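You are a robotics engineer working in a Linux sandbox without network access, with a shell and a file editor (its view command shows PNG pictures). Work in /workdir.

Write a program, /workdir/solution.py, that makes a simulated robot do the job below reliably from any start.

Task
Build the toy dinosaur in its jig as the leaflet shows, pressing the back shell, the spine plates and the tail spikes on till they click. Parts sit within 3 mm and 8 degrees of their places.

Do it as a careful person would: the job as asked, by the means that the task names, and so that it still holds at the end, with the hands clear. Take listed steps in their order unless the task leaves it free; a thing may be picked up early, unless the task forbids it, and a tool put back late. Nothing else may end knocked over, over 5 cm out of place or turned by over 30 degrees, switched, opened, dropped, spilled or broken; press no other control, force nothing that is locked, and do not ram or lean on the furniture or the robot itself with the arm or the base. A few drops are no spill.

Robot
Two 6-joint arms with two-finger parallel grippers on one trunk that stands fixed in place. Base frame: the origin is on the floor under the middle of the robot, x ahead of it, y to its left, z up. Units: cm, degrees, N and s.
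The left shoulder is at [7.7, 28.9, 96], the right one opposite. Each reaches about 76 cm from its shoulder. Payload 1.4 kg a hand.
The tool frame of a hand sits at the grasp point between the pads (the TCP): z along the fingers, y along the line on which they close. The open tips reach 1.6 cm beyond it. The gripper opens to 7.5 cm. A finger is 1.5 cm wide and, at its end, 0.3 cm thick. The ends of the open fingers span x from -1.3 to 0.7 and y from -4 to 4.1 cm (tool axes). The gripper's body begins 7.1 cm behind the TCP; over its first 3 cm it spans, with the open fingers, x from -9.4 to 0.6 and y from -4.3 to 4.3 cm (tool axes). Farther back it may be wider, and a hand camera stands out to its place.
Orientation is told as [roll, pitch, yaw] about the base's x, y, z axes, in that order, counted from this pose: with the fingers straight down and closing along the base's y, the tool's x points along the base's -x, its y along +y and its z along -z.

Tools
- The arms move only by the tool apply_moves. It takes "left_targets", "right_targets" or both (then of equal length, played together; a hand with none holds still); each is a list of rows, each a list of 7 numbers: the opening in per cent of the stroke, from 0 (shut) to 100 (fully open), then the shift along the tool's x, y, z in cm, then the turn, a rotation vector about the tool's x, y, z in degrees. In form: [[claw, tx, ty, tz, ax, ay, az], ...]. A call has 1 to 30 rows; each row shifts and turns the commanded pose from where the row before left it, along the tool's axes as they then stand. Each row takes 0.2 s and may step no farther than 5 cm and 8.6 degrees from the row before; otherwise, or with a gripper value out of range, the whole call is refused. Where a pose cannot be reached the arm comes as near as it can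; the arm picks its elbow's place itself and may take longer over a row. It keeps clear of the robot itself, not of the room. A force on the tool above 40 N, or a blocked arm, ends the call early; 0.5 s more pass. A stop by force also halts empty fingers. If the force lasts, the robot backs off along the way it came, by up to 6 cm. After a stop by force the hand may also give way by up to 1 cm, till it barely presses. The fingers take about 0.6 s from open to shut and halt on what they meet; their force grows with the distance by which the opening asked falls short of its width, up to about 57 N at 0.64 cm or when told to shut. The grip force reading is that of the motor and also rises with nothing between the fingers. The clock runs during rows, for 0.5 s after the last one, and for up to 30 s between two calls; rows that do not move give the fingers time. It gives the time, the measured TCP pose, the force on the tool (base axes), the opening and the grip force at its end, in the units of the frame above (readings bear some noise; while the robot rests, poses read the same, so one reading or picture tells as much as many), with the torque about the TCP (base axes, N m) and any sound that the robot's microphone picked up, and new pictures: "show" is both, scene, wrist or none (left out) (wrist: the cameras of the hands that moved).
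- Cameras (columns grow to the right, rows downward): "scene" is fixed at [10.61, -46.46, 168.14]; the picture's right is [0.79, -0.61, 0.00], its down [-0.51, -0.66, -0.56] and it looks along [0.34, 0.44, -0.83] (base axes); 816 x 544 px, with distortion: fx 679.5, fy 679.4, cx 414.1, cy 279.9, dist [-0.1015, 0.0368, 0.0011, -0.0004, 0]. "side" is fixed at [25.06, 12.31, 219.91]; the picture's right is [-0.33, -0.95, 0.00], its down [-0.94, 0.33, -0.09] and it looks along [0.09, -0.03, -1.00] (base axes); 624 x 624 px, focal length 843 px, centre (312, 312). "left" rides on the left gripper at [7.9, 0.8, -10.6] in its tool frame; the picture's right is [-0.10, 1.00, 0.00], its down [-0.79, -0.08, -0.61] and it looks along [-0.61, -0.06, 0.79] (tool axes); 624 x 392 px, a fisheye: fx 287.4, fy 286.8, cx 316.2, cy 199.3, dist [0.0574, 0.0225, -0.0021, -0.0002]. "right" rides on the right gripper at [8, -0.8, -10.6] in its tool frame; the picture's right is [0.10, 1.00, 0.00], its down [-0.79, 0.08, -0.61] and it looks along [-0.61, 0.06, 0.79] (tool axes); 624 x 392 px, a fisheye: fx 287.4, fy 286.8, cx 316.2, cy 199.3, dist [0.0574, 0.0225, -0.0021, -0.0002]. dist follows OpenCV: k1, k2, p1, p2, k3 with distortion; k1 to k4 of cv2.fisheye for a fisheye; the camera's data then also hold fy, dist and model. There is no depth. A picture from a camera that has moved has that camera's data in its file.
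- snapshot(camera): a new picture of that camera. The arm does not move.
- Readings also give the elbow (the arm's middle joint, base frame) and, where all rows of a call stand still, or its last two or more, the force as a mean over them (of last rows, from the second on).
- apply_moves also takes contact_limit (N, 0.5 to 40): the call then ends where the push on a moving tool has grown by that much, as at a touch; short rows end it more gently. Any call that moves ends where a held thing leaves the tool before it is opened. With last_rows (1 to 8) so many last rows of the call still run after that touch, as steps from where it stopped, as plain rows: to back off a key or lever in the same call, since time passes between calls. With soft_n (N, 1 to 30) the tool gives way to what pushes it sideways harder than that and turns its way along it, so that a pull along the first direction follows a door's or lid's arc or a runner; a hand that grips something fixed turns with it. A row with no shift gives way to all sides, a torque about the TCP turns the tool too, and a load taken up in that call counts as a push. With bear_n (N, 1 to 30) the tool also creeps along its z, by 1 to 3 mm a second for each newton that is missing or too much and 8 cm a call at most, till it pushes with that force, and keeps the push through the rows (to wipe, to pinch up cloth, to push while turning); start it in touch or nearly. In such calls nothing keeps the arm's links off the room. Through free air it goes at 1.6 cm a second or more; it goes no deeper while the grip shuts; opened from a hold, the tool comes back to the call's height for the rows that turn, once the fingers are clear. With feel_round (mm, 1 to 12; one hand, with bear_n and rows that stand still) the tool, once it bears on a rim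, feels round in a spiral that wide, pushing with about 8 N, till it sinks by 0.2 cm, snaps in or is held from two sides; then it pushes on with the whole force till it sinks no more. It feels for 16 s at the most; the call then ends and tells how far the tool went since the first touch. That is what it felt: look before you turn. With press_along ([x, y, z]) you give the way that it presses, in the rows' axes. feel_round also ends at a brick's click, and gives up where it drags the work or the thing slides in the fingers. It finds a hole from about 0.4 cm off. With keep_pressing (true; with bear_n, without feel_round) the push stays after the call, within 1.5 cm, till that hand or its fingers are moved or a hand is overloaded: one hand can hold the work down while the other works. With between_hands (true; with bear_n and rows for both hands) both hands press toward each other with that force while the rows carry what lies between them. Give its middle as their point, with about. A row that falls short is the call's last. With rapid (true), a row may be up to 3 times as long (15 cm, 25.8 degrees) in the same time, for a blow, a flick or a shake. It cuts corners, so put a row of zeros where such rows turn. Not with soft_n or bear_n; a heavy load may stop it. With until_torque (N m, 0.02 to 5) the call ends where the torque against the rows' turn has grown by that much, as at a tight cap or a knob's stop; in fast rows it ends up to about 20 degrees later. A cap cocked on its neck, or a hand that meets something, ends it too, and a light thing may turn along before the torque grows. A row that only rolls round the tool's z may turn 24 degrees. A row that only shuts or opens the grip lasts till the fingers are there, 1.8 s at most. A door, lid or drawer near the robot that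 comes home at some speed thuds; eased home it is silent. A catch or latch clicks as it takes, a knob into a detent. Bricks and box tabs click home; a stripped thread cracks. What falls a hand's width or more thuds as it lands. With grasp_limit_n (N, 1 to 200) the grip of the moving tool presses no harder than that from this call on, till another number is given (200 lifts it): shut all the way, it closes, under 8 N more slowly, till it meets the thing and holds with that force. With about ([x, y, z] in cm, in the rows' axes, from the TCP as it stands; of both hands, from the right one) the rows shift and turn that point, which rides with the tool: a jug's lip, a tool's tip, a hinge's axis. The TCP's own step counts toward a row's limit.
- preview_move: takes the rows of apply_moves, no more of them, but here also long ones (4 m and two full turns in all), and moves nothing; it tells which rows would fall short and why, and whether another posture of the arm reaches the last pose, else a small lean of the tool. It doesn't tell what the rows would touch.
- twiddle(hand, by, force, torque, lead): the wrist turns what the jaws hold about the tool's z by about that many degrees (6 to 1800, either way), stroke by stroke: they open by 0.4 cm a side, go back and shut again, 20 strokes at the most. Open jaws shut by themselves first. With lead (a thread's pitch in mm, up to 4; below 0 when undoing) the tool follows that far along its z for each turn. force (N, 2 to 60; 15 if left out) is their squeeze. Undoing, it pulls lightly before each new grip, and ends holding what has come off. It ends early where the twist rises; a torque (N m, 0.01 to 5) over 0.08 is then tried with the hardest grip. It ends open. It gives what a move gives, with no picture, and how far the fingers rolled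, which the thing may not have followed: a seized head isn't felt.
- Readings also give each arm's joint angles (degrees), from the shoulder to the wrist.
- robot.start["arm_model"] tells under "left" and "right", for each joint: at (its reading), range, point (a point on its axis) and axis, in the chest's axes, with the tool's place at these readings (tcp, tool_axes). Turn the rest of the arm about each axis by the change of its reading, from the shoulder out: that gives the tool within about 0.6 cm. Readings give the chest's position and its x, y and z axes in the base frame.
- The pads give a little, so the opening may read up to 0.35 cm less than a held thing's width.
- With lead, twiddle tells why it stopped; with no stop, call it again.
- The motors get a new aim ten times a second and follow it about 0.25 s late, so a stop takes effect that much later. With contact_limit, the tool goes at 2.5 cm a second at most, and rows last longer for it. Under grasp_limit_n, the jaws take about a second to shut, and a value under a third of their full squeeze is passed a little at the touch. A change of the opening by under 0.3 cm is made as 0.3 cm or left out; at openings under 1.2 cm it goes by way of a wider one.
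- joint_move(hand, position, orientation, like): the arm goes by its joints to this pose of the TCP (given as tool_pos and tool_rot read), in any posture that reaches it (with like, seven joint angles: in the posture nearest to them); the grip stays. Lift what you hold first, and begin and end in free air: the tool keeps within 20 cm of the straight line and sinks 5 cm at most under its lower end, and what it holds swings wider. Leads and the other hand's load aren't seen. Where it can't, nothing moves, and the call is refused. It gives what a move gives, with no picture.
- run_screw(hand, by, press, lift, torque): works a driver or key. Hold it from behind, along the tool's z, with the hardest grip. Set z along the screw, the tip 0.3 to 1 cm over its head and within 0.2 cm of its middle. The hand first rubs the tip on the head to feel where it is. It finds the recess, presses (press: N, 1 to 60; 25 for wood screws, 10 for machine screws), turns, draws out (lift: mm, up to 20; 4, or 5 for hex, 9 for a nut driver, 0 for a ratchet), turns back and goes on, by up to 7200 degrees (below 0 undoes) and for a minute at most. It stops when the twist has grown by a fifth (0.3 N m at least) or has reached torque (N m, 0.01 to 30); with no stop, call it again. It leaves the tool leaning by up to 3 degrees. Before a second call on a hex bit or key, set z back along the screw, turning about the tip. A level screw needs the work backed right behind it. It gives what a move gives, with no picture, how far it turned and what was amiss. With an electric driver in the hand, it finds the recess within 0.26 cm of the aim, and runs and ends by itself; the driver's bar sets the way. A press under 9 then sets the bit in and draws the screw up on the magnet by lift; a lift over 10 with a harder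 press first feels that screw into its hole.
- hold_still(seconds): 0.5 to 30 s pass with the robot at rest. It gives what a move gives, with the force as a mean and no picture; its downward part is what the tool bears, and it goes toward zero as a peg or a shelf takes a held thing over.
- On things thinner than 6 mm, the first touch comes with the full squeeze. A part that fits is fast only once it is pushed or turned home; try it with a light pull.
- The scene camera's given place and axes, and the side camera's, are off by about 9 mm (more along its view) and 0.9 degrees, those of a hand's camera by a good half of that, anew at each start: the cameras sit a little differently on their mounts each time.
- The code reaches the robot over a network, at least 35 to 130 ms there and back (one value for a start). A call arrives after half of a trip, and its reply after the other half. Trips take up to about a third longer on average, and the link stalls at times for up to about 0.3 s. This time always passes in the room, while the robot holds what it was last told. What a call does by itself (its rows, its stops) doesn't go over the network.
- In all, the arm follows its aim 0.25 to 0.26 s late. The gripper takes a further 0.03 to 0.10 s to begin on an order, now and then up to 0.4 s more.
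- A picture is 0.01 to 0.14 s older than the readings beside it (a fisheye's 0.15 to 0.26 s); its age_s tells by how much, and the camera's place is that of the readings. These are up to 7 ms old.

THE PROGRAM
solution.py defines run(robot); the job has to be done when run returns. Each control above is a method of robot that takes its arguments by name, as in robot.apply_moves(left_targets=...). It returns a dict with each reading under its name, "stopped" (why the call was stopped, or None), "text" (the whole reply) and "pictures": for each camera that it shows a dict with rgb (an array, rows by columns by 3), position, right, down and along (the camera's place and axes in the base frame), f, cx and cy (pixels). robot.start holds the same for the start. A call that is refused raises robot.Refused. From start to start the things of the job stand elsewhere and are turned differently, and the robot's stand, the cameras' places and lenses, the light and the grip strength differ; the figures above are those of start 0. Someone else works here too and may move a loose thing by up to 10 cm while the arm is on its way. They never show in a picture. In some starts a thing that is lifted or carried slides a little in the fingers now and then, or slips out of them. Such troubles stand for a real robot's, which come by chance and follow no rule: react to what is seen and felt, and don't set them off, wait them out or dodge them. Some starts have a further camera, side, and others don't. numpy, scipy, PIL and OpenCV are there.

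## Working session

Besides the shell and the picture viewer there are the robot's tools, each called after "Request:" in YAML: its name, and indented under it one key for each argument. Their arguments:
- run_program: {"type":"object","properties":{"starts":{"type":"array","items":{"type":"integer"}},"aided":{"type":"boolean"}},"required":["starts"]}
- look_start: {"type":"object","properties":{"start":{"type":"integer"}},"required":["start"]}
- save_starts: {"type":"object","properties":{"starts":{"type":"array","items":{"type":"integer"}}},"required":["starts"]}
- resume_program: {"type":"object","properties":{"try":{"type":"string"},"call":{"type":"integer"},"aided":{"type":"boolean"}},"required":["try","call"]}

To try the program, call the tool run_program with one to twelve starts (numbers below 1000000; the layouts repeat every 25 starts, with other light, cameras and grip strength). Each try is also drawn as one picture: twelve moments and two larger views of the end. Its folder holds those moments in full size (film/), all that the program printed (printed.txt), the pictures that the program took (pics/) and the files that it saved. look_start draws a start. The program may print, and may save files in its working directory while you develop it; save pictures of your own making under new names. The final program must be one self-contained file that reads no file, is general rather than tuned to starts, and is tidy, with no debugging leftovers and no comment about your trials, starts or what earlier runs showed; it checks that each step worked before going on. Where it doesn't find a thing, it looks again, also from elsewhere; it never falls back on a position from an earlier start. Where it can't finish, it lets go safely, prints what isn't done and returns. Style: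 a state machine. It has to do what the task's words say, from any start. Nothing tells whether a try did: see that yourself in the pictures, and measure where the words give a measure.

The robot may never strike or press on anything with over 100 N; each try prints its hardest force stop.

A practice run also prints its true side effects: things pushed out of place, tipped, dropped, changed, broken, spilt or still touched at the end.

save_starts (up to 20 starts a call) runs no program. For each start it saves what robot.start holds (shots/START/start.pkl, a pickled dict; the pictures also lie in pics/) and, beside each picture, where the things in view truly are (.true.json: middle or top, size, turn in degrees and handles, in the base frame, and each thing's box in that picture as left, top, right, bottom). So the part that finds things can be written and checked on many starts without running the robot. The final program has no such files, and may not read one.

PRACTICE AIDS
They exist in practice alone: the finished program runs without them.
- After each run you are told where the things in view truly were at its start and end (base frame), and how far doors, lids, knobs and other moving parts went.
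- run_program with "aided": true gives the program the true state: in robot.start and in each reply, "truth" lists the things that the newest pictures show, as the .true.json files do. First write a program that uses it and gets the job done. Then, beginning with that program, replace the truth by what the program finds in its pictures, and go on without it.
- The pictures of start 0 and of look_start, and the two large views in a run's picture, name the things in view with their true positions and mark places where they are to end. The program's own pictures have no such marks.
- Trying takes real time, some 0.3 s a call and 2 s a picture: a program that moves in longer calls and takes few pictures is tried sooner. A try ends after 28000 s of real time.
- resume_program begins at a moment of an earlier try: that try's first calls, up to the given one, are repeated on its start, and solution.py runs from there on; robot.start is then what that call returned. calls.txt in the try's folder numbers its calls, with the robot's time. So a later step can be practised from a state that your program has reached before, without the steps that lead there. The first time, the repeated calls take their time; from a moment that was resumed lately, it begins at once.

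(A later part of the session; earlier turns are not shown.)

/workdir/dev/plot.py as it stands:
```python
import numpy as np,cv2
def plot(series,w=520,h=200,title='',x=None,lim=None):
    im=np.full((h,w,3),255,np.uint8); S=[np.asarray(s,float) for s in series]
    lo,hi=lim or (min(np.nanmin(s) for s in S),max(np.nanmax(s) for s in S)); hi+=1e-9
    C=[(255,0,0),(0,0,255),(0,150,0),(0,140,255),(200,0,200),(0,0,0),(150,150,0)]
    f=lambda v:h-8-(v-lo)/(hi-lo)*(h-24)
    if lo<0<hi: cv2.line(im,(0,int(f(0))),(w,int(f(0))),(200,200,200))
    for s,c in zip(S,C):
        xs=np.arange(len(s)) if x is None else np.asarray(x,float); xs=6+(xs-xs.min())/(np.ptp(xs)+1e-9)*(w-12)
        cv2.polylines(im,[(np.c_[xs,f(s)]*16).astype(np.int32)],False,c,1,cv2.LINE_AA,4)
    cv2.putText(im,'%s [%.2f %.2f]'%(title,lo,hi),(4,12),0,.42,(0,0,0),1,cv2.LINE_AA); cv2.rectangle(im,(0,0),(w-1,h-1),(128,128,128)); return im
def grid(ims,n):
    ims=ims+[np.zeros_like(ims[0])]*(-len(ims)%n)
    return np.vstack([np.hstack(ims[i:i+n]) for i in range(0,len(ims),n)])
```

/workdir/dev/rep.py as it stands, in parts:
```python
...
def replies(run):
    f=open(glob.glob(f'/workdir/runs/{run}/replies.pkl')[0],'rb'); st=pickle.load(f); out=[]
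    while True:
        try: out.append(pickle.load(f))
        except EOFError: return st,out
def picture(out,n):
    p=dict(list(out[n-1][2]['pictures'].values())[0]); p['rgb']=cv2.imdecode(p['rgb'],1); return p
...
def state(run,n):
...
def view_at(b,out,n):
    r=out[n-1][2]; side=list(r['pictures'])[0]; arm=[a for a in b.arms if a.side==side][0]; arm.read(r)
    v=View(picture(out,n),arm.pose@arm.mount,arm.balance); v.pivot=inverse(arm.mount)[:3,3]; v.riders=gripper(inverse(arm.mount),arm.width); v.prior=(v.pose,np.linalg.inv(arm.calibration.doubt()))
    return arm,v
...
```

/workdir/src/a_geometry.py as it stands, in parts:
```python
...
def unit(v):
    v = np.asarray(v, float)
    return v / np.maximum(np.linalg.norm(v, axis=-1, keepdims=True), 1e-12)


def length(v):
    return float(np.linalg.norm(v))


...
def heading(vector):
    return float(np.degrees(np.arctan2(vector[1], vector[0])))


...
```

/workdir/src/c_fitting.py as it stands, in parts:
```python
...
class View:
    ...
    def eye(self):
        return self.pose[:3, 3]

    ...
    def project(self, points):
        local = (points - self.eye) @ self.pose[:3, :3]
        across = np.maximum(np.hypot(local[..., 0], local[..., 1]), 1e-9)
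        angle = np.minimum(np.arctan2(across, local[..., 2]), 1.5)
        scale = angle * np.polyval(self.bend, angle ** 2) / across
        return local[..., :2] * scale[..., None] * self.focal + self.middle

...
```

```bash
cd /workdir && cat ex/zlog.py ex/exp6.py dev/rep.py dev/crop.py dev/dbg4.py lg.sh build.sh; bash lg.sh 025 | cut -c1-220
```

```text
# ---- development harness (not part of the final program)
import pickle, time, traceback, os, glob, io
np.set_printoptions(precision=2, suppress=True, linewidth=200)
_run = run
class Recorder:
    def __init__(self, robot):
        self.robot, self.start, self.Refused = robot, robot.start, robot.Refused
        self.file = open('replies.pkl', 'wb'); self.n = 0; self.pics = 0; self.log = open('log.txt', 'w'); self.time = 0
        pickle.dump(robot.start, self.file)
    def __getattr__(self, name):
        def call(**kw):
            if self.n > globals().get('LIMIT', 4500): raise RuntimeError('call limit')
            try: reply = getattr(self.robot, name)(**kw)
            except self.Refused as e:
                pickle.dump((name, kw, str(e)), self.file); note('REFUSED', name, str(e)[:200]); raise
            self.n += 1; self.pics += len(reply.get('pictures', {})); self.time = reply.get('time')
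            slim = dict(reply); slim['pictures'] = {k: {a: (cv2.imencode('.png', b, [cv2.IMWRITE_PNG_COMPRESSION, 1])[1] if a == 'rgb' else b) for a, b in p.items()} for k, p in reply.get('pictures', {}).items()}
            pickle.dump((name, kw, slim), self.file); self.file.flush()
            if reply.get('stopped') or reply.get('heard') or 'out of reach' in reply['text']:
                note('  !', name, reply.get('stopped'), reply.get('heard'), reply['text'][:reply['text'].find('time:')][:260].replace('\n', ' '))
            return reply
        return call
def note(*words):
    print('%d %.0fs' % (REC.n, REC.time or 0), *words, file=REC.log, flush=True)
def pictures(): return REC.n
def show(t): return '[%s|%s]' % (' '.join('%.1f' % (10 * v) for v in t[:3]), ' '.join('%.1f' % v for v in t[3:]))
class Saver(pickle.Pickler):
    def persistent_id(self, o):
        if o is REC: return ('robot',)
        if isinstance(o, type) and globals().get(o.__name__) is o: return ('class', o.__name__)
        if isinstance(o, Shape):
            for k, v in SHAPES.items():
                if v is o: return ('shape', k)
        if isinstance(o, dict) and 'pictures' in o and 'text' in o: return ('reply', {k: v for k, v in o.items() if k != 'pictures'})
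class Loader(pickle.Unpickler):
    def persistent_load(self, p):
        return REC if p[0] == 'robot' else globals()[p[1]] if p[0] == 'class' else SHAPES[p[1]] if p[0] == 'shape' else p[1]
def checkpoint(builder, state):
    note('STATE', state.__name__, 'cpu %.0f' % time.process_time())
    if state.__name__ in ('prepare', 'survey'): return
    with open('states.pkl', 'ab') as f:
        b = io.BytesIO(); Saver(b).dump(builder); pickle.dump((REC.n, REC.time, state.__name__, b.getvalue()), f)
def saved(path):
    with open(path, 'rb') as f:
        while True:
            try: yield pickle.load(f)
            except EOFError: return
def run(robot):
    global REC
    REC = Recorder(robot); t0 = time.time()
    try:
        if robot.start['time'] > 0:
            REC.time = robot.start['time']
            for path in sorted(glob.glob('/workdir/runs/*/states.pkl'), key=os.path.getmtime)[::-1]:
                hit = [s for s in saved(path) if abs(s[1] - REC.time) < .06]
                if hit:
                    builder = Loader(io.BytesIO(hit[0][3])).load()
                    if any(np.abs(np.array(robot.start[a.side + '_joint angles'])[MOTORS] - a.angles).max() > 1 for a in builder.arms): continue
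                    for a in builder.arms: a.__dict__.setdefault('sounds', [])
                    for h in builder.hands.values(): h.lead = np.zeros(3); h.trace = []
                    for s in builder.scene.sites: s.__dict__.setdefault('snaps', s.__dict__.get('clicks'))
                    builder.__dict__.setdefault('may_press', True); builder.setbacks = 0; builder.move = builder.move if hit[0][2] in ('fetch', 'deliver') else None
                    if 'hack' in globals(): hack(builder, hit[0][0])
                    REC.n = hit[0][0]; builder.run(getattr(builder, hit[0][2])); break
            else: print('no checkpoint at', REC.time)
        else: _run(REC)
    except Exception: note(traceback.format_exc()); print(traceback.format_exc()[-200:])
    print('calls %d pics %d sim %.0f cpu %.0f wall %.0f' % (REC.n, REC.pics, REC.time or 0, time.process_time(), time.time() - t0))


MOST_SETBACKS = 4
LIMIT = 1250
def hack(b, n):
    for s in b.scene.sites:
        if s.kind in PLATES: s.done = True
from lib import *
def replies(run):
    f=open(glob.glob(f'/workdir/runs/{run}/replies.pkl')[0],'rb'); st=pickle.load(f); out=[]
    while True:
        try: out.append(pickle.load(f))
        except EOFError: return st,out
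def picture(out,n):
    p=dict(list(out[n-1][2]['pictures'].values())[0]); p['rgb']=cv2.imdecode(p['rgb'],1); return p
def joint_history(run,side):
    st,out=replies(run); ch=Chain(st,side); cmd=None; H=[]
    for i,(name,kw,r) in enumerate(out):
        if isinstance(r,str): continue
        q=ch.solve(read_pose(r,side),np.array(r[side+'_joint angles'])[MOTORS])[0]
        if name=='joint_move' and kw['hand']==side:
            ro,pi,ya=kw['orientation']; cmd=pose(kw['position'],rotation(Z*ya)@rotation(Y*pi)@rotation(X*ro))@DOWN; n=1
        elif side+'_targets' in kw and cmd is not None:
            n=0
            for row in kw[side+'_targets']: cmd=cmd@pose(row[1:4],rotation(row[4:])); n+=any(abs(v)>0 for v in row[1:])
        else: continue
        H.append((i+1,n,ch.solve(cmd,q)[0],q,r))
    return ch,H
import io
def state(run,n):
    class L(pickle.Unpickler):
        def persistent_load(s,p): return None if p[0]=='robot' else globals()[p[1]] if p[0]=='class' else SHAPES[p[1]] if p[0]=='shape' else p[1]
    f=open(f'/workdir/runs/{run}/states.pkl','rb'); best=None
    while True:
        try: s=pickle.load(f)
        except EOFError: break
        if s[0]<=n: best=s
    return L(io.BytesIO(best[3])).load()
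def view_at(b,out,n):
    r=out[n-1][2]; side=list(r['pictures'])[0]; arm=[a for a in b.arms if a.side==side][0]; arm.read(r)
    v=View(picture(out,n),arm.pose@arm.mount,arm.balance); v.pivot=inverse(arm.mount)[:3,3]; v.riders=gripper(inverse(arm.mount),arm.width); v.prior=(v.pose,np.linalg.inv(arm.calibration.doubt()))
    return arm,v
if __name__=='__main__':
    from plot import grid
    st,out=replies(sys.argv[1]); ims=[picture(out,int(n))['rgb'][:,:,::-1] for n in sys.argv[2:]]
    cv2.imwrite('/workdir/v/a.png',grid(ims,min(len(ims),2 if len(ims)<5 else 3)))
from rep import *
from plot import grid
run,off=sys.argv[1],int(sys.argv[2]); x0,y0,x1,y1=map(int,sys.argv[3].split(',')); st,out=replies(run); ims=[]; s=480/(x1-x0)
for n in sys.argv[4:]:
    im=picture(out,int(n)-off)['rgb'][y0:y1,x0:x1,::-1]; im=(255*(im/255)**.75).astype(np.uint8)
    im=cv2.resize(im,None,fx=s,fy=s,interpolation=cv2.INTER_CUBIC).copy(); cv2.putText(im,n,(4,16),0,.6,(0,0,255),2); ims.append(im)
cv2.imwrite('/workdir/v/a.png',grid(ims,3))
from rep import *
st,out=replies('024_start26'); ims=[]
for n in (668,713):
    b=state('024_start26',n); arm,v=view_at(b,out,n-564); m=b.move; p=Part('spike',m.pose); p.lies_flat=True
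    o=Outline(v,p,b.scene.bodies()); o.search(6); o.equations(1.5); ims.append(draw(v,[o],5,(270,70,370,190)))
    p.prior=b.scene.expectation(p); print(show(twist_between(p.pose,p.prior[0],p.pivot)))
    o=fit([(v,p)],[p],b.scene.bodies(),(10,5)); print(support(o),show(twist_between(m.pose,p.pose,p.pivot))); ims.append(draw(v,o,5,(270,70,370,190)))
    c=v.project(p.centre).astype(int); print(c,chroma(v.image[c[1],c[0]]),v.image[c[1],c[0]],chroma(v.image[c[1],c[0]+25]))
cv2.imwrite('/workdir/v/a.png',np.hstack(ims))
cut -c1-${W:-200} /workdir/runs/$1*/log.txt | grep -v "${2:-look#\|STATE\|lower\|width}"
cd /workdir; cat src/*.py > solution.py; [ -n "$1" ] && cat "$@" >> solution.py; python3 -c "import ast;ast.parse(open('/workdir/solution.py').read())"; wc -l solution.py
564 591s PLAN tail spike right cost 10.5 from [ 14.8 -37.6   0.6] to None [ 10.  -17.    0.6]  [[0.0, 1.0, 0.0], [0.92, 0.0, 0.38], [-1.18, 0.0, 0.19]]
581 617s   at grasp [-1.1 0.1 0.2|-0.4 0.3 -0.1]
583 619s   grasp [-1.0 -0.0 -0.0|-0.4 -0.1 0.7] glimpse [-0.1 0.0 0.2|-0.0 -0.1 -0.2]
588 626s   held 0.72 [-0.2 0.0 0.6|-0.0 -0.8 -0.3] w 1.06
595 632s   down [0.4 -0.1 -0.1|-0.3 -0.3 -0.2]
602 638s PLAN tail spike left cost 5.0 from [ 10.  -16.1   0.6] to tail spike [0. 0. 0.]  [[0.0, -1.0, 0.0], [0.71, 0.0, -0.71], [-0.91, 0.0, 1.59]]
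613 660s MISHAP the spike is not where it should be
622 678s found [] missing ['spike']
625 682s found [('spike', array([  9.8, -16. ,   0.6]), np.float64(0.62))] missing []
625 682s PLAN tail spike right cost 10.6 from [  9.8 -16.    0.6] to None [ 10.  -17.    0.6]  [[0.0, 1.0, 0.0], [0.92, 0.0, 0.38], [-1.18, 0.0, 0.19]]
641 703s   at grasp [-0.8 -0.3 0.1|-0.7 -0.4 0.2]
643 705s   grasp [-0.6 -0.2 0.0|-0.3 -0.8 1.0] glimpse [-0.6 0.1 0.8|0.1 -0.8 0.1]
648 710s   held 0.74 [-0.4 0.1 0.6|-0.2 0.2 -0.6] w 1.06
652 714s   down [-3.0 -1.5 -0.6|-0.4 0.5 0.0]
659 720s PLAN tail spike left cost 5.0 from [  9.7 -16.1   0.6] to tail spike [0. 0. 0.]  [[0.0, -1.0, 0.0], [0.71, 0.0, -0.71], [-0.91, 0.0, 1.59]]
686 754s   at grasp [1.1 -0.8 0.8|0.7 0.2 -0.0]
688 756s   grasp [-3.6 -0.5 5.5|-0.2 -0.8 -0.2] glimpse [0.4 0.0 -0.8|0.0 -0.7 0.0]
693 764s   held 0.89 [0.5 -0.1 -0.5|0.0 -0.7 0.1] w 1.06
697 777s   EXAMINE 2 0.68 [4.6 0.5 -7.2|-0.2 -0.4 -0.4] [0.69 0.68 0.42 0.32 0.38 0.26]
697 777s MISHAP the spike has slid in the fingers
701 780s REPLAN cost 53.4 to None [-10.5  12.    1.4]
704 802s   held 0.49 [-0.4 -0.1 0.3|-0.1 0.8 -0.0] w 1.06
719 814s   down [1.1 -0.0 2.7|-0.6 0.3 0.2]
729 826s found [] missing ['spike']
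732 830s found [] missing ['spike']
735 834s found [] missing ['spike']
738 839s found [] missing ['spike']
741 844s found [] missing ['spike']
744 848s found [] missing ['spike']
747 854s found [] missing ['spike']
750 858s found [] missing ['spike']
753 863s found [] missing ['spike']
757 873s found [] missing ['spike']
760 878s found [] missing ['spike']
763 883s found [] missing ['spike']
766 888s found [] missing ['spike']
770 897s found [] missing ['spike']
774 908s found [] missing ['spike']
778 919s found [('spike', array([-10.8,  10.5,   0.6]), np.float64(0.4))] missing []
778 919s PLAN tail spike left cost 4.5 from [-10.8  10.5   0.6] to tail spike [0. 0. 0.]  [[0.0, 1.0, 0.0], [0.87, 0.0, -0.5], [-1.11, 0.0, 1.32]]
781 928s MISHAP the spike is not where it should be
```

```bash
cd /workdir && grep "look#" runs/025_start26/log.txt | sed -n 1,60p | cut -c1-170; cat src/b1_models.py | grep -n -i -A14 "def make_spike"; grep -n -i "spike" src/b1_models.py src/i_planning.py
```

```text
568 606s  look#568 0.88 [-0.5 -0.5 0.8|-0.0 0.1 -0.0] | spike 0.65 [0.5 -0.2 -0.1|0.0 0.1 0.7]
578 614s  look#578 0.87 [-0.4 -0.2 0.0|0.0 0.1 -0.1] | spike 0.68 [-0.1 0.0 0.0|-0.1 -0.1 0.5]
583 619s  look#583 0.88 [-0.0 -0.1 -0.1|-0.0 0.0 -0.0] | spike 0.63 [-0.2 -0.7 0.0|-0.1 -0.1 -0.7]
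588 626s  look#588 0.63 [0.4 -0.6 -0.3|-0.2 0.2 -0.0]
602 638s  look#602 0.63 [-1.1 -0.6 -1.2|-0.2 0.3 0.0] | spike 0.66 [-0.0 -1.3 -0.0|-0.1 -0.0 1.0]
606 654s  look#606 0.62 [0.4 -0.8 1.2|-0.2 -0.2 0.0] | spike 0.68 [0.0 0.3 0.0|0.1 0.0 0.0]
613 660s  look#613 0.55 [0.4 -0.4 0.4|-0.1 -0.2 -0.1] | spike 0.34 [0.0 0.0 0.0|0.0 0.0 0.0]
622 678s  look#622 0.76 [-0.1 -0.6 -0.3|0.0 0.1 0.0]
625 682s  look#625 0.76 [0.5 0.2 -0.8|0.0 -0.0 -0.1]
628 692s  look#628 0.66 [-0.5 -0.0 0.2|-0.1 0.1 0.0] | spike 0.70 [-0.4 0.4 -0.1|-0.2 -0.0 1.6]
638 700s  look#638 0.65 [-0.5 -0.2 -0.2|-0.1 0.1 -0.0] | spike 0.56 [0.1 -0.7 0.0|0.2 -0.0 -1.2]
643 705s  look#643 0.65 [-0.3 -0.0 -0.1|-0.0 0.1 0.0] | spike 0.55 [-0.5 -0.2 -0.0|0.0 0.0 -0.9]
648 710s  look#648 0.64 [-0.3 -0.2 -0.5|-0.1 0.1 -0.0]
659 720s  look#659 0.64 [-0.5 -0.2 -0.6|-0.2 0.1 0.0] | spike 0.59 [-3.0 -1.0 -0.0|-0.1 -0.0 0.8]
663 736s  look#663 0.63 [0.3 -0.8 0.8|-0.1 -0.2 0.1] | spike 0.68 [0.2 -0.4 0.0|0.2 0.0 -0.4]
669 741s  look#669 0.55 [0.0 -0.7 0.3|-0.1 -0.2 -0.1] | spike 0.42 [-0.1 0.2 -0.0|0.0 -0.0 0.8]
688 756s  look#688 0.55 [0.9 -0.2 0.8|-0.2 -0.1 0.0] | spike 0.45 [1.7 -7.4 0.1|-0.3 -0.0 0.3]
693 764s  look#693 0.74 [0.3 0.4 -1.1|0.1 0.1 -0.0] | tail 0.75 [0.6 -0.3 1.5|0.3 -0.3 -0.4]
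695 771s  look#695 0.81 [0.9 -0.1 1.0|0.1 -0.1 0.0]
696 772s  look#696 0.73 [-0.1 -0.2 -0.1|-0.0 -0.0 -0.1]
704 802s  look#704 0.77 [0.8 0.5 -0.5|-0.1 -0.4 -0.1]
729 826s  look#729 0.79 [-0.3 0.1 -0.1|0.1 -0.0 0.1]
732 830s  look#732 0.86 [-0.2 0.1 0.3|-0.1 0.2 -0.0]
735 834s  look#735 0.77 [-0.4 1.3 -0.2|-0.0 -0.1 0.0]
738 839s  look#738 0.78 [0.2 -0.5 -0.2|-0.0 -0.0 -0.0]
741 844s  look#741 0.77 [-0.4 -0.1 -0.3|-0.0 -0.0 0.0]
744 848s  look#744 0.74 [-0.5 0.2 -0.0|0.1 0.0 -0.0]
747 854s  look#747 0.86 [-1.1 -0.4 0.7|0.0 0.2 -0.0]
750 858s  look#750 0.84 [-0.6 -0.1 -0.2|0.0 0.1 -0.0]
753 863s  look#753 0.73 [0.1 -0.6 -1.1|-0.1 -0.0 -0.0]
757 873s  look#757 0.76 [-0.6 0.8 -0.7|0.0 -0.1 0.0]
760 878s  look#760 0.75 [-1.0 -0.5 -0.5|-0.0 0.3 0.1]
763 883s  look#763 0.80 [0.0 -1.2 -1.6|-0.1 0.1 -0.1]
766 888s  look#766 0.80 [-1.0 -0.1 0.1|-0.1 0.1 -0.0]
770 897s  look#770 0.93 [-0.2 0.4 0.0|0.1 0.0 -0.0]
774 908s  look#774 0.90 [0.5 -0.6 1.4|-0.0 -0.1 0.0]
778 919s  look#778 0.87 [0.5 0.6 0.4|0.2 -0.1 -0.0]
781 928s  look#781 0.72 [-0.2 -0.1 -0.5|-0.1 -0.1 0.0] | spike 0.03 [0.0 0.0 0.0|0.0 0.0 0.0]
166:def make_spike():
167-    """The origin is the middle of the shoulder over the pin."""
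168-    body = np.vstack([level(z, r, r) for z, r in ((0, 0.6), (0.9, 0.6), (2.58, 0.15))])
169-    return Shape([(body, CREAM), (np.vstack([level(z, 0.2, 0.2, 2, 8) for z in (0.1, -0.63)]), CREAM)])
170-
171-
172-TABLE_Z = -0.8
173-MAT_EDGES = (-17.46, 15.42, -47.21, 38.73)
174-TABLE_EDGES = (-21, 45, -66, 54)
175-WALL = Body(Shape([(box(-70, 70, -80, -66, -5, 80), WHITE)]), np.eye(4), "wall")
176-TRAY = Body(Shape([(box(5.5, 50, 46.5, 110, 30, 48), DARK)]), np.eye(4), "tray")
177-PEG = (1.3, 1.6)
178-BACK_SLOTS = [(4.8, 3.12), (2.4, 3.52), (0, 3.62), (-2.4, 3.52), (-4.8, 3.12)]
179-NECK_SLOT = (1.71, 2.68)
180-TAIL_SLOTS = [(1.61, 2.6), (4.3, 2.14)]
src/b1_models.py:166:def make_spike():
src/b1_models.py:183:          "tail": make_tail(), "spike": make_spike(), "small plate": make_plate(0.94, 1.89, YELLOW),
src/b1_models.py:185:COUNTS = {"belly": 1, "back": 1, "leg": 4, "head": 1, "tail": 1, "spike": 4,
src/b1_models.py:194:         "spike": [X, (0.966, 0, 0.258)], **{kind: [Y] for kind in PLATES}}
src/b1_models.py:206:            angle_between(frame[:3, 2], other[:3, 2]) if kind == "spike" else turn)
src/i_planning.py:19:    "spike": [((0, 0, 0.68), Y, 1.2, SHALLOW, 0)],
src/i_planning.py:30:    "spike": [((0, 0, 0.97), Z, 3.21, SHALLOW, 0.5), ((0, 0, 1.3), Y, 1.0, SHALLOW, 1), ((0, 0, 0.2), Y, 1.2, SHALLOW, 0.3)],
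src/i_planning.py:154:        turns = [turned(Z * yaw) for yaw in range(0, 360, 15)] if self.part.name == "spike" else twins(self.part.name)
```

```bash
cd /workdir && python3 dev/crop.py 025_start26 564 200,40,420,260 606 613 669 688 778 781
```

```text
(no output)
```

View /workdir/v/a.png

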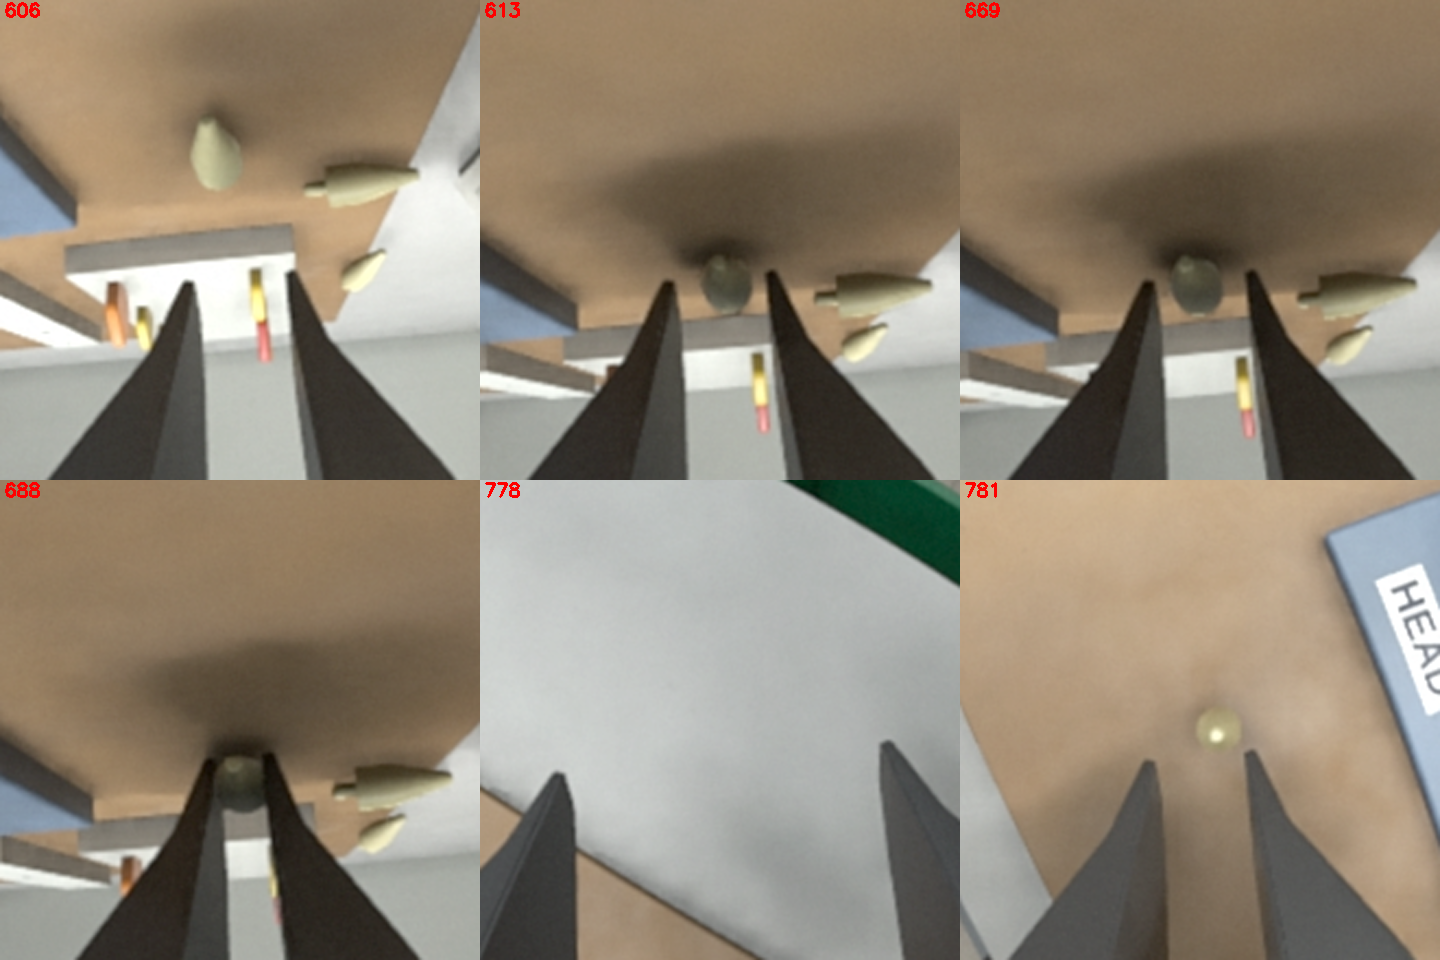

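```bash
cd /workdir && cat src/i_planning.py | sed -n 1,260p; sed -n 181,228p src/b1_models.py
```

```text
# ---------------------------------------------------------------- grasps and plans

# Per kind of part, the ways to pinch it: (centre, closing axis, width, spots of the pad, penalty).
# A spot of the pad is given by its x and its distance from the fingertip.
DEEP, SHALLOW = [(-0.1, 0.65)], [(0, 0.35)]
CORNERS = [(0.22, 0.16), (-0.22, 0.16)]
PINCHES = {
    "belly": [((x, 0, -0.6), Y, 5.4, DEEP, 0.15 * abs(x)) for x in (0, -1.5, 1.5)],
    "back": [((x, 0, 0.7), Y, 5.35, [(-0.1, 0.45)], 0.2 * abs(x)) for x in (0, -1, 1, -2.5, 2.5)],
    "leg": [((0.885, 0, 4.2), Y, 2.58, DEEP, 0), ((0.51, 0, 4.4), X, 2.52, SHALLOW, 0.5),
            *(((0.84, 0, 3.0), rotation(Z * angle) @ X, width, DEEP, 2.0)
              for angle, width in ((0, 1.7), (30, 2.0), (-30, 2.0), (90, 2.3)))],
    "head": [((2.9, 0, 1.3), Y, 1.95, DEEP, 0), ((1.2, 0, 1.3), Y, 2.2, DEEP, 0.4),
             ((4.9, 0, 1.12), Y, 2.14, SHALLOW, 0.8), ((4.6, 0, 1.12), Z, 2.2, DEEP, 2.0)],
    "tail": [((3.0, 0, 1.1), Y, 2.1, DEEP, 0), ((5.2, 0, 0.9), Y, 1.85, DEEP, 0.4),
             ((8.4, 0, 0.95), Y, 3.19, SHALLOW, 0.8), ((8.4, 0, 0.72), Z, 1.45, DEEP, 2.0)],
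    "spike": [((0, 0, 0.68), Y, 1.2, SHALLOW, 0)],
    **{kind: [((0, 0, 1.05), Y, 0.5, DEEP, 0), ((0, 0, 0.466 * high[2]), X, 2 * high[0], SHALLOW + CORNERS, 1.5)]
       for kind in PLATES for high in [SHAPES[kind].bounds[1]]}}
# Pinches that will do only for moving a part to a better spot.
ROUGH_PINCHES = {
    "belly": [((x, 0, -0.6), Y, 5.4, DEEP, 1) for x in (-4.3, 4.3)],
    "back": [((x, 0, 0.7), Y, 5.3, [(-0.1, 0.45)], 1) for x in (-4.3, 4.3)],
    "leg": [((0.85, 0, z), rotation(Z * angle) @ X, 2.0, SHALLOW, 0.5) for z in (0.6, 1.8) for angle in (0, 45, 90, 135)]
    + [((0.6, 0, 2.85), Z, 5.7, SHALLOW, 1)],
    "head": [((6.3, 0, 0.95), Y, 1.85, SHALLOW, 1), ((1.0, 0, 1.4), Z, 2.7, DEEP, 2), ((3.2, 0, 1.25), Z, 1.85, DEEP, 1.5)],
    "tail": [((1.0, 0, 1.3), Y, 2.3, DEEP, 1), ((10.6, 0, 0.9), Y, 3.19, SHALLOW, 1), ((3.0, 0, 1.1), Z, 2.2, DEEP, 1.5)],
    "spike": [((0, 0, 0.97), Z, 3.21, SHALLOW, 0.5), ((0, 0, 1.3), Y, 1.0, SHALLOW, 1), ((0, 0, 0.2), Y, 1.2, SHALLOW, 0.3)],
    **{kind: [((0, 0, (high[2] - 0.7) / 2), Z, high[2] + 0.7, CORNERS, 1)]
       for kind in PLATES for high in [SHAPES[kind].bounds[1]]}}
FINGER_GAP = 0.45
HOVER = 2.5
REGRASP_COST = 4.0
# Who takes a part and how, and where it goes. If that is a site, the pose is relative to the site.
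Move = collections.namedtuple("Move", "cost part arm grasp site pose")


class Grasp:
    """The tool's pose in a part's frame, and the width of the part there. A rough grasp may shift the part."""

    def __init__(self, frame, width, penalty=0.0, rough=False):
        self.frame, self.width, self.penalty, self.rough = frame, width, penalty, rough
        self.opening = min(max(width + 2 * FINGER_GAP, 1.5), STROKE)


def pinching(centre, axis, spots, tilts):
    """The poses of the tool, at each tilt about the closing axis, that put a spot of the pads on a centre."""
    approach = unit(np.cross(np.cross(axis, -Z if abs(axis[2]) < 0.9 else X), axis))
    for (x, bite), y, tilt in itertools.product(spots, (axis, -axis), tilts):
        z = rotation(axis * tilt) @ approach
        yield pose(centre, np.c_[np.cross(y, z), y, z]) @ pose((-x, 0, bite - FINGER_LEVELS[0][0])), bite


@functools.cache
def grasps_of(kind):
    found = []
    for centre, axis, width, spots, penalty in PINCHES[kind]:
        finger = FINGER_POINTS + Y * width / 2
        points = np.vstack([finger, finger * [1, -1, 1], PALM_POINTS])
        found += [Grasp(frame, width, penalty + 2 * max(0.3 - bite, 0))
                  for frame, bite in pinching(centre, axis, spots, np.arange(0, 360, 7.5))
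                  if SHAPES[kind].clearance(carry(frame, points), 0).min() > -0.13]
    return found


def rough_grasps(part):
    """Grasps of a lying part whose closing axis is askew, so that the part turns as the fingers shut."""
    found, ground = [], carry(part.pose, part.shape.corners)[:, 2].min()
    for centre, axis, width, spots, penalty in PINCHES[part.name] + ROUGH_PINCHES[part.name]:
        centre, lengthwise, axis = carry(part.pose, centre), width > 2.8 and abs(axis[2]) > 0.9, part.pose[:3, :3] @ axis
        yaws = (0, -12, 12) if lengthwise else (0, -16, 16, -32, 32)
        for yaw, skew in itertools.product(yaws, (0, -11, 11, -22, 22)):
            closing = rotation(Z * (heading(axis) + yaw)) @ rotation(Y * skew) @ X
            askew = min(angle_between(closing, axis), angle_between(closing, -axis))
            if askew < 40:
                span = width + 0.45 * (width * (1 / np.cos(np.radians(askew)) - 1) + 1.5 * np.tan(np.radians(abs(yaw))))
                tips = np.vstack(mirrored([(0.42, span / 2 + FINGER_GAP + 0.36, FINGER_LEVELS[0][0])]))
                for tool, bite in pinching(centre, closing, spots, range(-50, 51, 10)):
                    lift = max(ground + 0.1 - carry(tool, tips)[:, 2].min(), 0)
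                    if lift < bite + 0.1:
                        found.append(Grasp(inverse(part.pose) @ shifted(tool, Z * lift), span,
                                           penalty + (askew / 22) ** 2 + 4 * lift + 0.5, rough=True))
    return found


def pokes_of(kind):
    """The poses of the shut fingers, in a part's frame, in which their tips rest on its top."""
    top = pose(Z * SHAPES[kind].bounds[1, 2])
    return [Grasp(top @ turned(Z * yaw) @ turned(Y * pitch) @ DOWN @ pose((0.42 * np.sign(pitch), 0, -FINGER_LEVELS[0][0])), 0)
            for yaw, pitch in itertools.product(range(0, 360, 15), range(-30, 31, 10))]


def way_up(tool):
    """The steepest way out that lies in the plane of the pads."""
    return unit(Z - tool[2, 1] * tool[:3, 1])


def sunk_depth(part, frame, tool):
    """How far the fingertips reach below the top of the part."""
    return carry(frame, part.shape.corners)[:, 2].max() - carry(tool, FINGER_POINTS)[:, 2].min()


def hover_height(part, frame, grasp, site):
    """How far above its place the hand stands clear, with or without the part."""
    return max(sunk_depth(part, frame, frame @ grasp.frame), 0 if site is None else ENTRIES[part.name].clear) + HOVER


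def thinned(items, most):
    return items[::1 + len(items) // most]


class Planner:
    """Finds the hand and the grasp that take a part to a site, by way of other places if need be.

    Costs come as tables with a row per arm and a column per grasp; inf marks what can't be done.
    """

    def __init__(self, scene, arms, part, grasps):
        self.scene, self.arms, self.part, self.grasps = scene, arms, part, grasps

    def costs(self, frame, site=None, among=True, most_skew=25):
        """The cost of holding the part at a pose."""
        tools = frame @ np.array([grasp.frame for grasp in self.grasps])
        lean = np.degrees(np.arccos(np.clip(-tools[:, 2, 2], -1, 1)))
        skew = np.degrees(np.arcsin(np.abs(tools[:, 2, 1]) - 1e-9))
        allowed = among & np.tile((lean < 62) & (skew < most_skew), (2, 1))
        costs = np.where(allowed, (lean / 45) ** 2 + (2 * skew / most_skew) ** 2, np.inf)
        bodies = self.scene.bodies(self.part) + [Body(self.part.shape, frame)]
        for arm, cost in zip(self.arms, costs):
            for height in (0, 1):
                live = np.nonzero(np.isfinite(cost))[0]
                if len(live):
                    frames = tools[live]
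                    for tool, k in zip(frames, live if height else []):
                        tool[:3, 3] += way_up(tool) * hover_height(self.part, frame, self.grasps[k], site)
                    cost[live] += reach(arm, frames, self.scene)[1] * (1.5 - height)
            for k in np.nonzero(np.isfinite(cost))[0]:
                cost[k] += self.grasps[k].penalty + self.tightness(arm, tools[k], self.grasps[k], bodies)
        return costs

    def tightness(self, arm, tool, grasp, bodies):
        """The cost of the little room that the hand has at a grasp and on the way out of it."""
        points, needs = hand_points(arm, grasp.opening)
        lifts = way_up(tool) * np.array([0, 0.6, 1.3, 2.2, 3.4, 5])[:, None, None]
        gap = room(carry(tool, points) + lifts, needs, bodies, 0.35).min()
        if gap > -0.1:
            shut = room(carry(tool, hand_points(arm, grasp.width)[0])[None], needs, bodies[:-1], 0.35)[0]
            gap = min(gap, shut)
        return np.inf if gap < -0.04 else 2 * (1 - gap / 0.35) ** 2

    def poses_in(self, site):
        turns = [turned(Z * yaw) for yaw in range(0, 360, 15)] if self.part.name == "spike" else twins(self.part.name)
        return [site.pose @ turn for turn in turns]

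    def on_mat(self, attitude, near, margin):
        """The poses of the part, turned about the vertical from an attitude, on free spots of the mat, nearest first."""
        shape = self.part.shape
        lying = pose(rot=attitude) @ pose(-shape.centre)
        lying = shifted(lying, -Z * carry(lying, shape.corners)[:, 2].min())
        spots = np.array(list(itertools.product((-13, -10.5, -2, 4, 10), range(-44, 36, 4), [0])))
        found, others = [], [body for body in self.scene.bodies(self.part) if body.name != "mat"]
        for spot in spots[np.argsort(np.linalg.norm(spots - near, axis=1))]:
            frames = np.array([pose(spot, rotation(Z * yaw)) @ lying for yaw in range(0, 360, 30)])
            skins = carry(frames, shape.skin[::3])
            inside = (skins[..., :2] - margin > MAT_EDGES[::2]) & (skins[..., :2] + margin < MAT_EDGES[1::2])
            found += list(frames[inside.all((1, 2)) & (room(skins, np.zeros(1), others, margin, -np.inf) >= margin)])
        return found

    def stops(self, target):
        """(site, pose) of the places where the part may be set down the right way up, the nearest first."""
        if self.part.name in PLATES:
            spare = [site for site in self.scene.sites if site.takes(self.part.name) and site.kind != self.part.name]
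            return [(site, frame) for site in spare for frame in self.poses_in(site)]
        upright = rotation(turn_onto(RESTS[self.part.name][0], -Z))
        return [(None, frame) for frame in self.on_mat(upright, (self.part.centre + 2 * target.pose[:3, 3]) / 3, 1.0)]

    def move(self, costs, site, frame, more=0.0):
        arm, grasp = np.unravel_index(np.argmin(costs), costs.shape)
        return Move(costs.min() + more, self.part, self.arms[arm], self.grasps[grasp], site,
                    frame if site is None else inverse(site.pose) @ frame)

    def ends(self, target):
        """The cost of holding the part in the target, for each of its poses there."""
        return np.array([self.costs(frame, target) for frame in self.poses_in(target)])

    def plan(self, target, start, ends, direct=True):
        """The first move of the cheapest way with one stop at most, given the cost of taking the part up."""
        end = ends.min(0)
        best = cheapest(self.move(start + costs, target, frame, 0 if direct else np.inf)
                        for costs, frame in zip(ends, self.poses_in(target)))
        if best.cost > start.min() + end.min() + REGRASP_COST + 1:
            among, tried = (start < start.min() + 3) | (end < end.min() + 3), 0
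            for site, frame in self.stops(target):
                costs = self.costs(frame, site, among)
                best = cheapest([best, self.move(start + costs, site, frame, (costs + end).min() + REGRASP_COST)])
                tried += 1 if np.isfinite(best.cost) else 0.1
                if tried > 40:
                    break
        return best

    def mover(self, start):
        """A planner for the handiest few grasps, rough ones too, and the cost of taking the part up by them."""
        grasps = self.grasps
        if self.part.site is None and all(arm.held is None for arm in self.arms):
            rough = Planner(self.scene, self.arms, self.part, rough_grasps(self.part))
            grasps, start = grasps + rough.grasps, np.hstack([start, rough.costs(self.part.pose)])
        best = np.unique(np.argsort(start, axis=1)[:, :12])
        return Planner(self.scene, self.arms, self.part, [grasps[k] for k in best]), start[:, best]

    def detour(self, target, start, ends):
        """The move to a place from which there is a plan; failing that, one that tips the part toward upright."""
        mover, start = self.mover(start)
        if not np.isfinite(start).any():
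            return mover.move(start, None, self.part.pose)
        stops, onward = thinned(self.stops(target), 60), ends.min(0)
        tables = [self.costs(frame, site) for site, frame in stops]
        for costs in tables:
            onward = np.minimum(onward, costs + (costs + ends.min(0)).min() + REGRASP_COST)
        if self.part.site is None:
            stops = [(None, frame) for frame in self.on_mat(self.part.pose[:3, :3], target.pose[:3, 3], 2.0)[:480]]
        moves = [mover.move(start + np.inf, None, self.part.pose)]
        for site, frame in stops[::5 if len(stops) > 120 else 1]:
            costs = start + mover.costs(frame, site, np.isfinite(start))
            if np.isfinite(costs).any():
                rest = (self.costs(frame, site, np.isfinite(onward)) + onward).min()
                moves.append(mover.move(costs, site, frame, rest + REGRASP_COST))
        best = cheapest(moves)
        return best if np.isfinite(best.cost) else mover.tumble(start)

    def tumble(self, start):
        """The move that lets the part go just over the mat, as nearly upright as the hand can turn it."""
        attitude, moves = self.part.pose[:3, :3], [self.move(start + np.inf, None, self.part.pose)]
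        turn = turn_onto(attitude @ RESTS[self.part.name][0], -Z)
        for angle in range(int(min(length(turn), 100)), -10, -10):
            for frame in self.on_mat(rotation(unit(turn) * angle) @ attitude, np.zeros(3), 2.0)[:300:7]:
                for height in (0.2, 0.8):
                    costs = start + self.costs(shifted(frame, Z * height), None, np.isfinite(start), 55)
                    moves.append(self.move(costs, None, shifted(frame, Z * height), 3 * height + 50))
            if np.isfinite(cheapest(moves).cost):
                break
        return cheapest(moves)


def cheapest(moves):
    return min(moves, key=lambda move: move.cost)


def next_move(scene, arms, parts, target):
    """The first move toward filling a site with one of these parts. Its cost is inf if there is none."""
    planners = [Planner(scene, arms, part, grasps_of(part.name)) for part in parts]
    ends = planners[0].ends(target)
    starts = [(planner, planner.costs(planner.part.pose, planner.part.site)) for planner in planners]
    starts.sort(key=lambda pair: min((pair[1] + ends).min(), pair[1].min() + REGRASP_COST + 10))
    for method, (planner, start) in itertools.product((Planner.plan, Planner.detour), starts):
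        move = method(planner, target, start, ends)
        if np.isfinite(move.cost):
            break
    return move
CLUB_HOLES = [(x, y, 1.41) for y in (0.9, -0.9) for x in (8.11, 10.51)]
SHAPES = {"belly": make_belly(), "back": make_back(), "leg": make_leg(), "head": make_head(),
          "tail": make_tail(), "spike": make_spike(), "small plate": make_plate(0.94, 1.89, YELLOW),
          "medium plate": make_plate(1.05, 2.45, ORANGE), "large plate": make_plate(1.1, 2.96, RED)}
COUNTS = {"belly": 1, "back": 1, "leg": 4, "head": 1, "tail": 1, "spike": 4,
          "small plate": 4, "medium plate": 3, "large plate": 1}
PLATES = [kind for kind in SHAPES if "plate" in kind]
# The directions, in a part's own axes, that can point down while it lies loose.
RESTS = {"belly": [-Z, Z], "back": [-Z, (0, 0.74, 0.67), (0, -0.74, 0.67)],
         "leg": [-Z, (1, 0, 0.04), (-0.45, 0.89, -0.03), (-0.45, -0.89, -0.03), (0, 1, -0.03), (0, -1, -0.03),
                 (-0.98, 0, -0.2)],
         "head": [-Z, (0.03, 1, 0), (0.03, -1, 0), (0.19, 0, 0.98)],
         "tail": [-Z, (-0.05, 1, 0), (-0.05, -1, 0), (0.13, 0, 0.99)],
         "spike": [X, (0.966, 0, 0.258)], **{kind: [Y] for kind in PLATES}}


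def twins(kind):
    """The turns of a part about its own z that leave it looking the same."""
    return [turned(Z * angle) for angle in ((0,) if kind in ("leg", "head", "tail") else (0, 180))]


def mismatch(kind, frame, other):
    """By how many cm and degrees two poses of a part differ."""
    turn = min(length(twist_between(frame @ twin, other)[3:]) for twin in twins(kind))
    return (length(twist_between(frame, other, SHAPES[kind].centre)[:3]),
            angle_between(frame[:3, 2], other[:3, 2]) if kind == "spike" else turn)


class Part(Body):
    """A piece of the toy. It lies loose, is held, or sits in a site."""

    def __init__(self, kind, frame):
        super().__init__(SHAPES[kind], frame, kind)
        self.paint = self.shape.paints[0]
        self.site = None
        self.lies_flat = False
        self.quality = 0.0

    @property
    def fixed(self):
        return self.site is not None and self.site.done

    def move_to(self, frame, site=None):
        if self.site is not None:
            self.site.part, self.site.done = None, False
        self.pose, self.site, self.lies_flat = frame, site, False
        if site is not None:
            site.part = self
```

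```bash
cd /workdir && cat > dev/zoom.py <<'E'
# zoom.py RUN offset x,y,z half n1 n2 ... : crops round a world point
from rep import *
from plot import grid
run,off=sys.argv[1],int(sys.argv[2]); P=np.array(list(map(float,sys.argv[3].split(',')))); half=float(sys.argv[4]); st,out=replies(run); ims=[]
for n in sys.argv[5:]:
    b=state(run,int(n)+3); arm,v=view_at(b,out,int(n)-off); c=v.project(P); h=half/length(P-v.eye)*290; s=180/h
    im=picture(out,int(n)-off)['rgb'][:,:,::-1]; im=(255*(im/255)**.75).astype(np.uint8)
    im=cv2.warpAffine(im,np.c_[np.eye(2)*s,180-c*s],(360,360),flags=cv2.INTER_CUBIC)
    d=unit(P-v.eye); cv2.putText(im,'%s el%.0f az%.0f d%.0f'%(n,-np.degrees(np.arcsin(d[2])),heading(d),length(P-v.eye)),(4,16),0,.55,(0,0,255),2); ims.append(im)
cv2.imwrite('/workdir/v/a.png',grid(ims,4))
E
python3 dev/zoom.py 025_start26 564 9.8,-16,0.6 3 602 606 622 625 628 638 659 663
```

```text
(no output)
```

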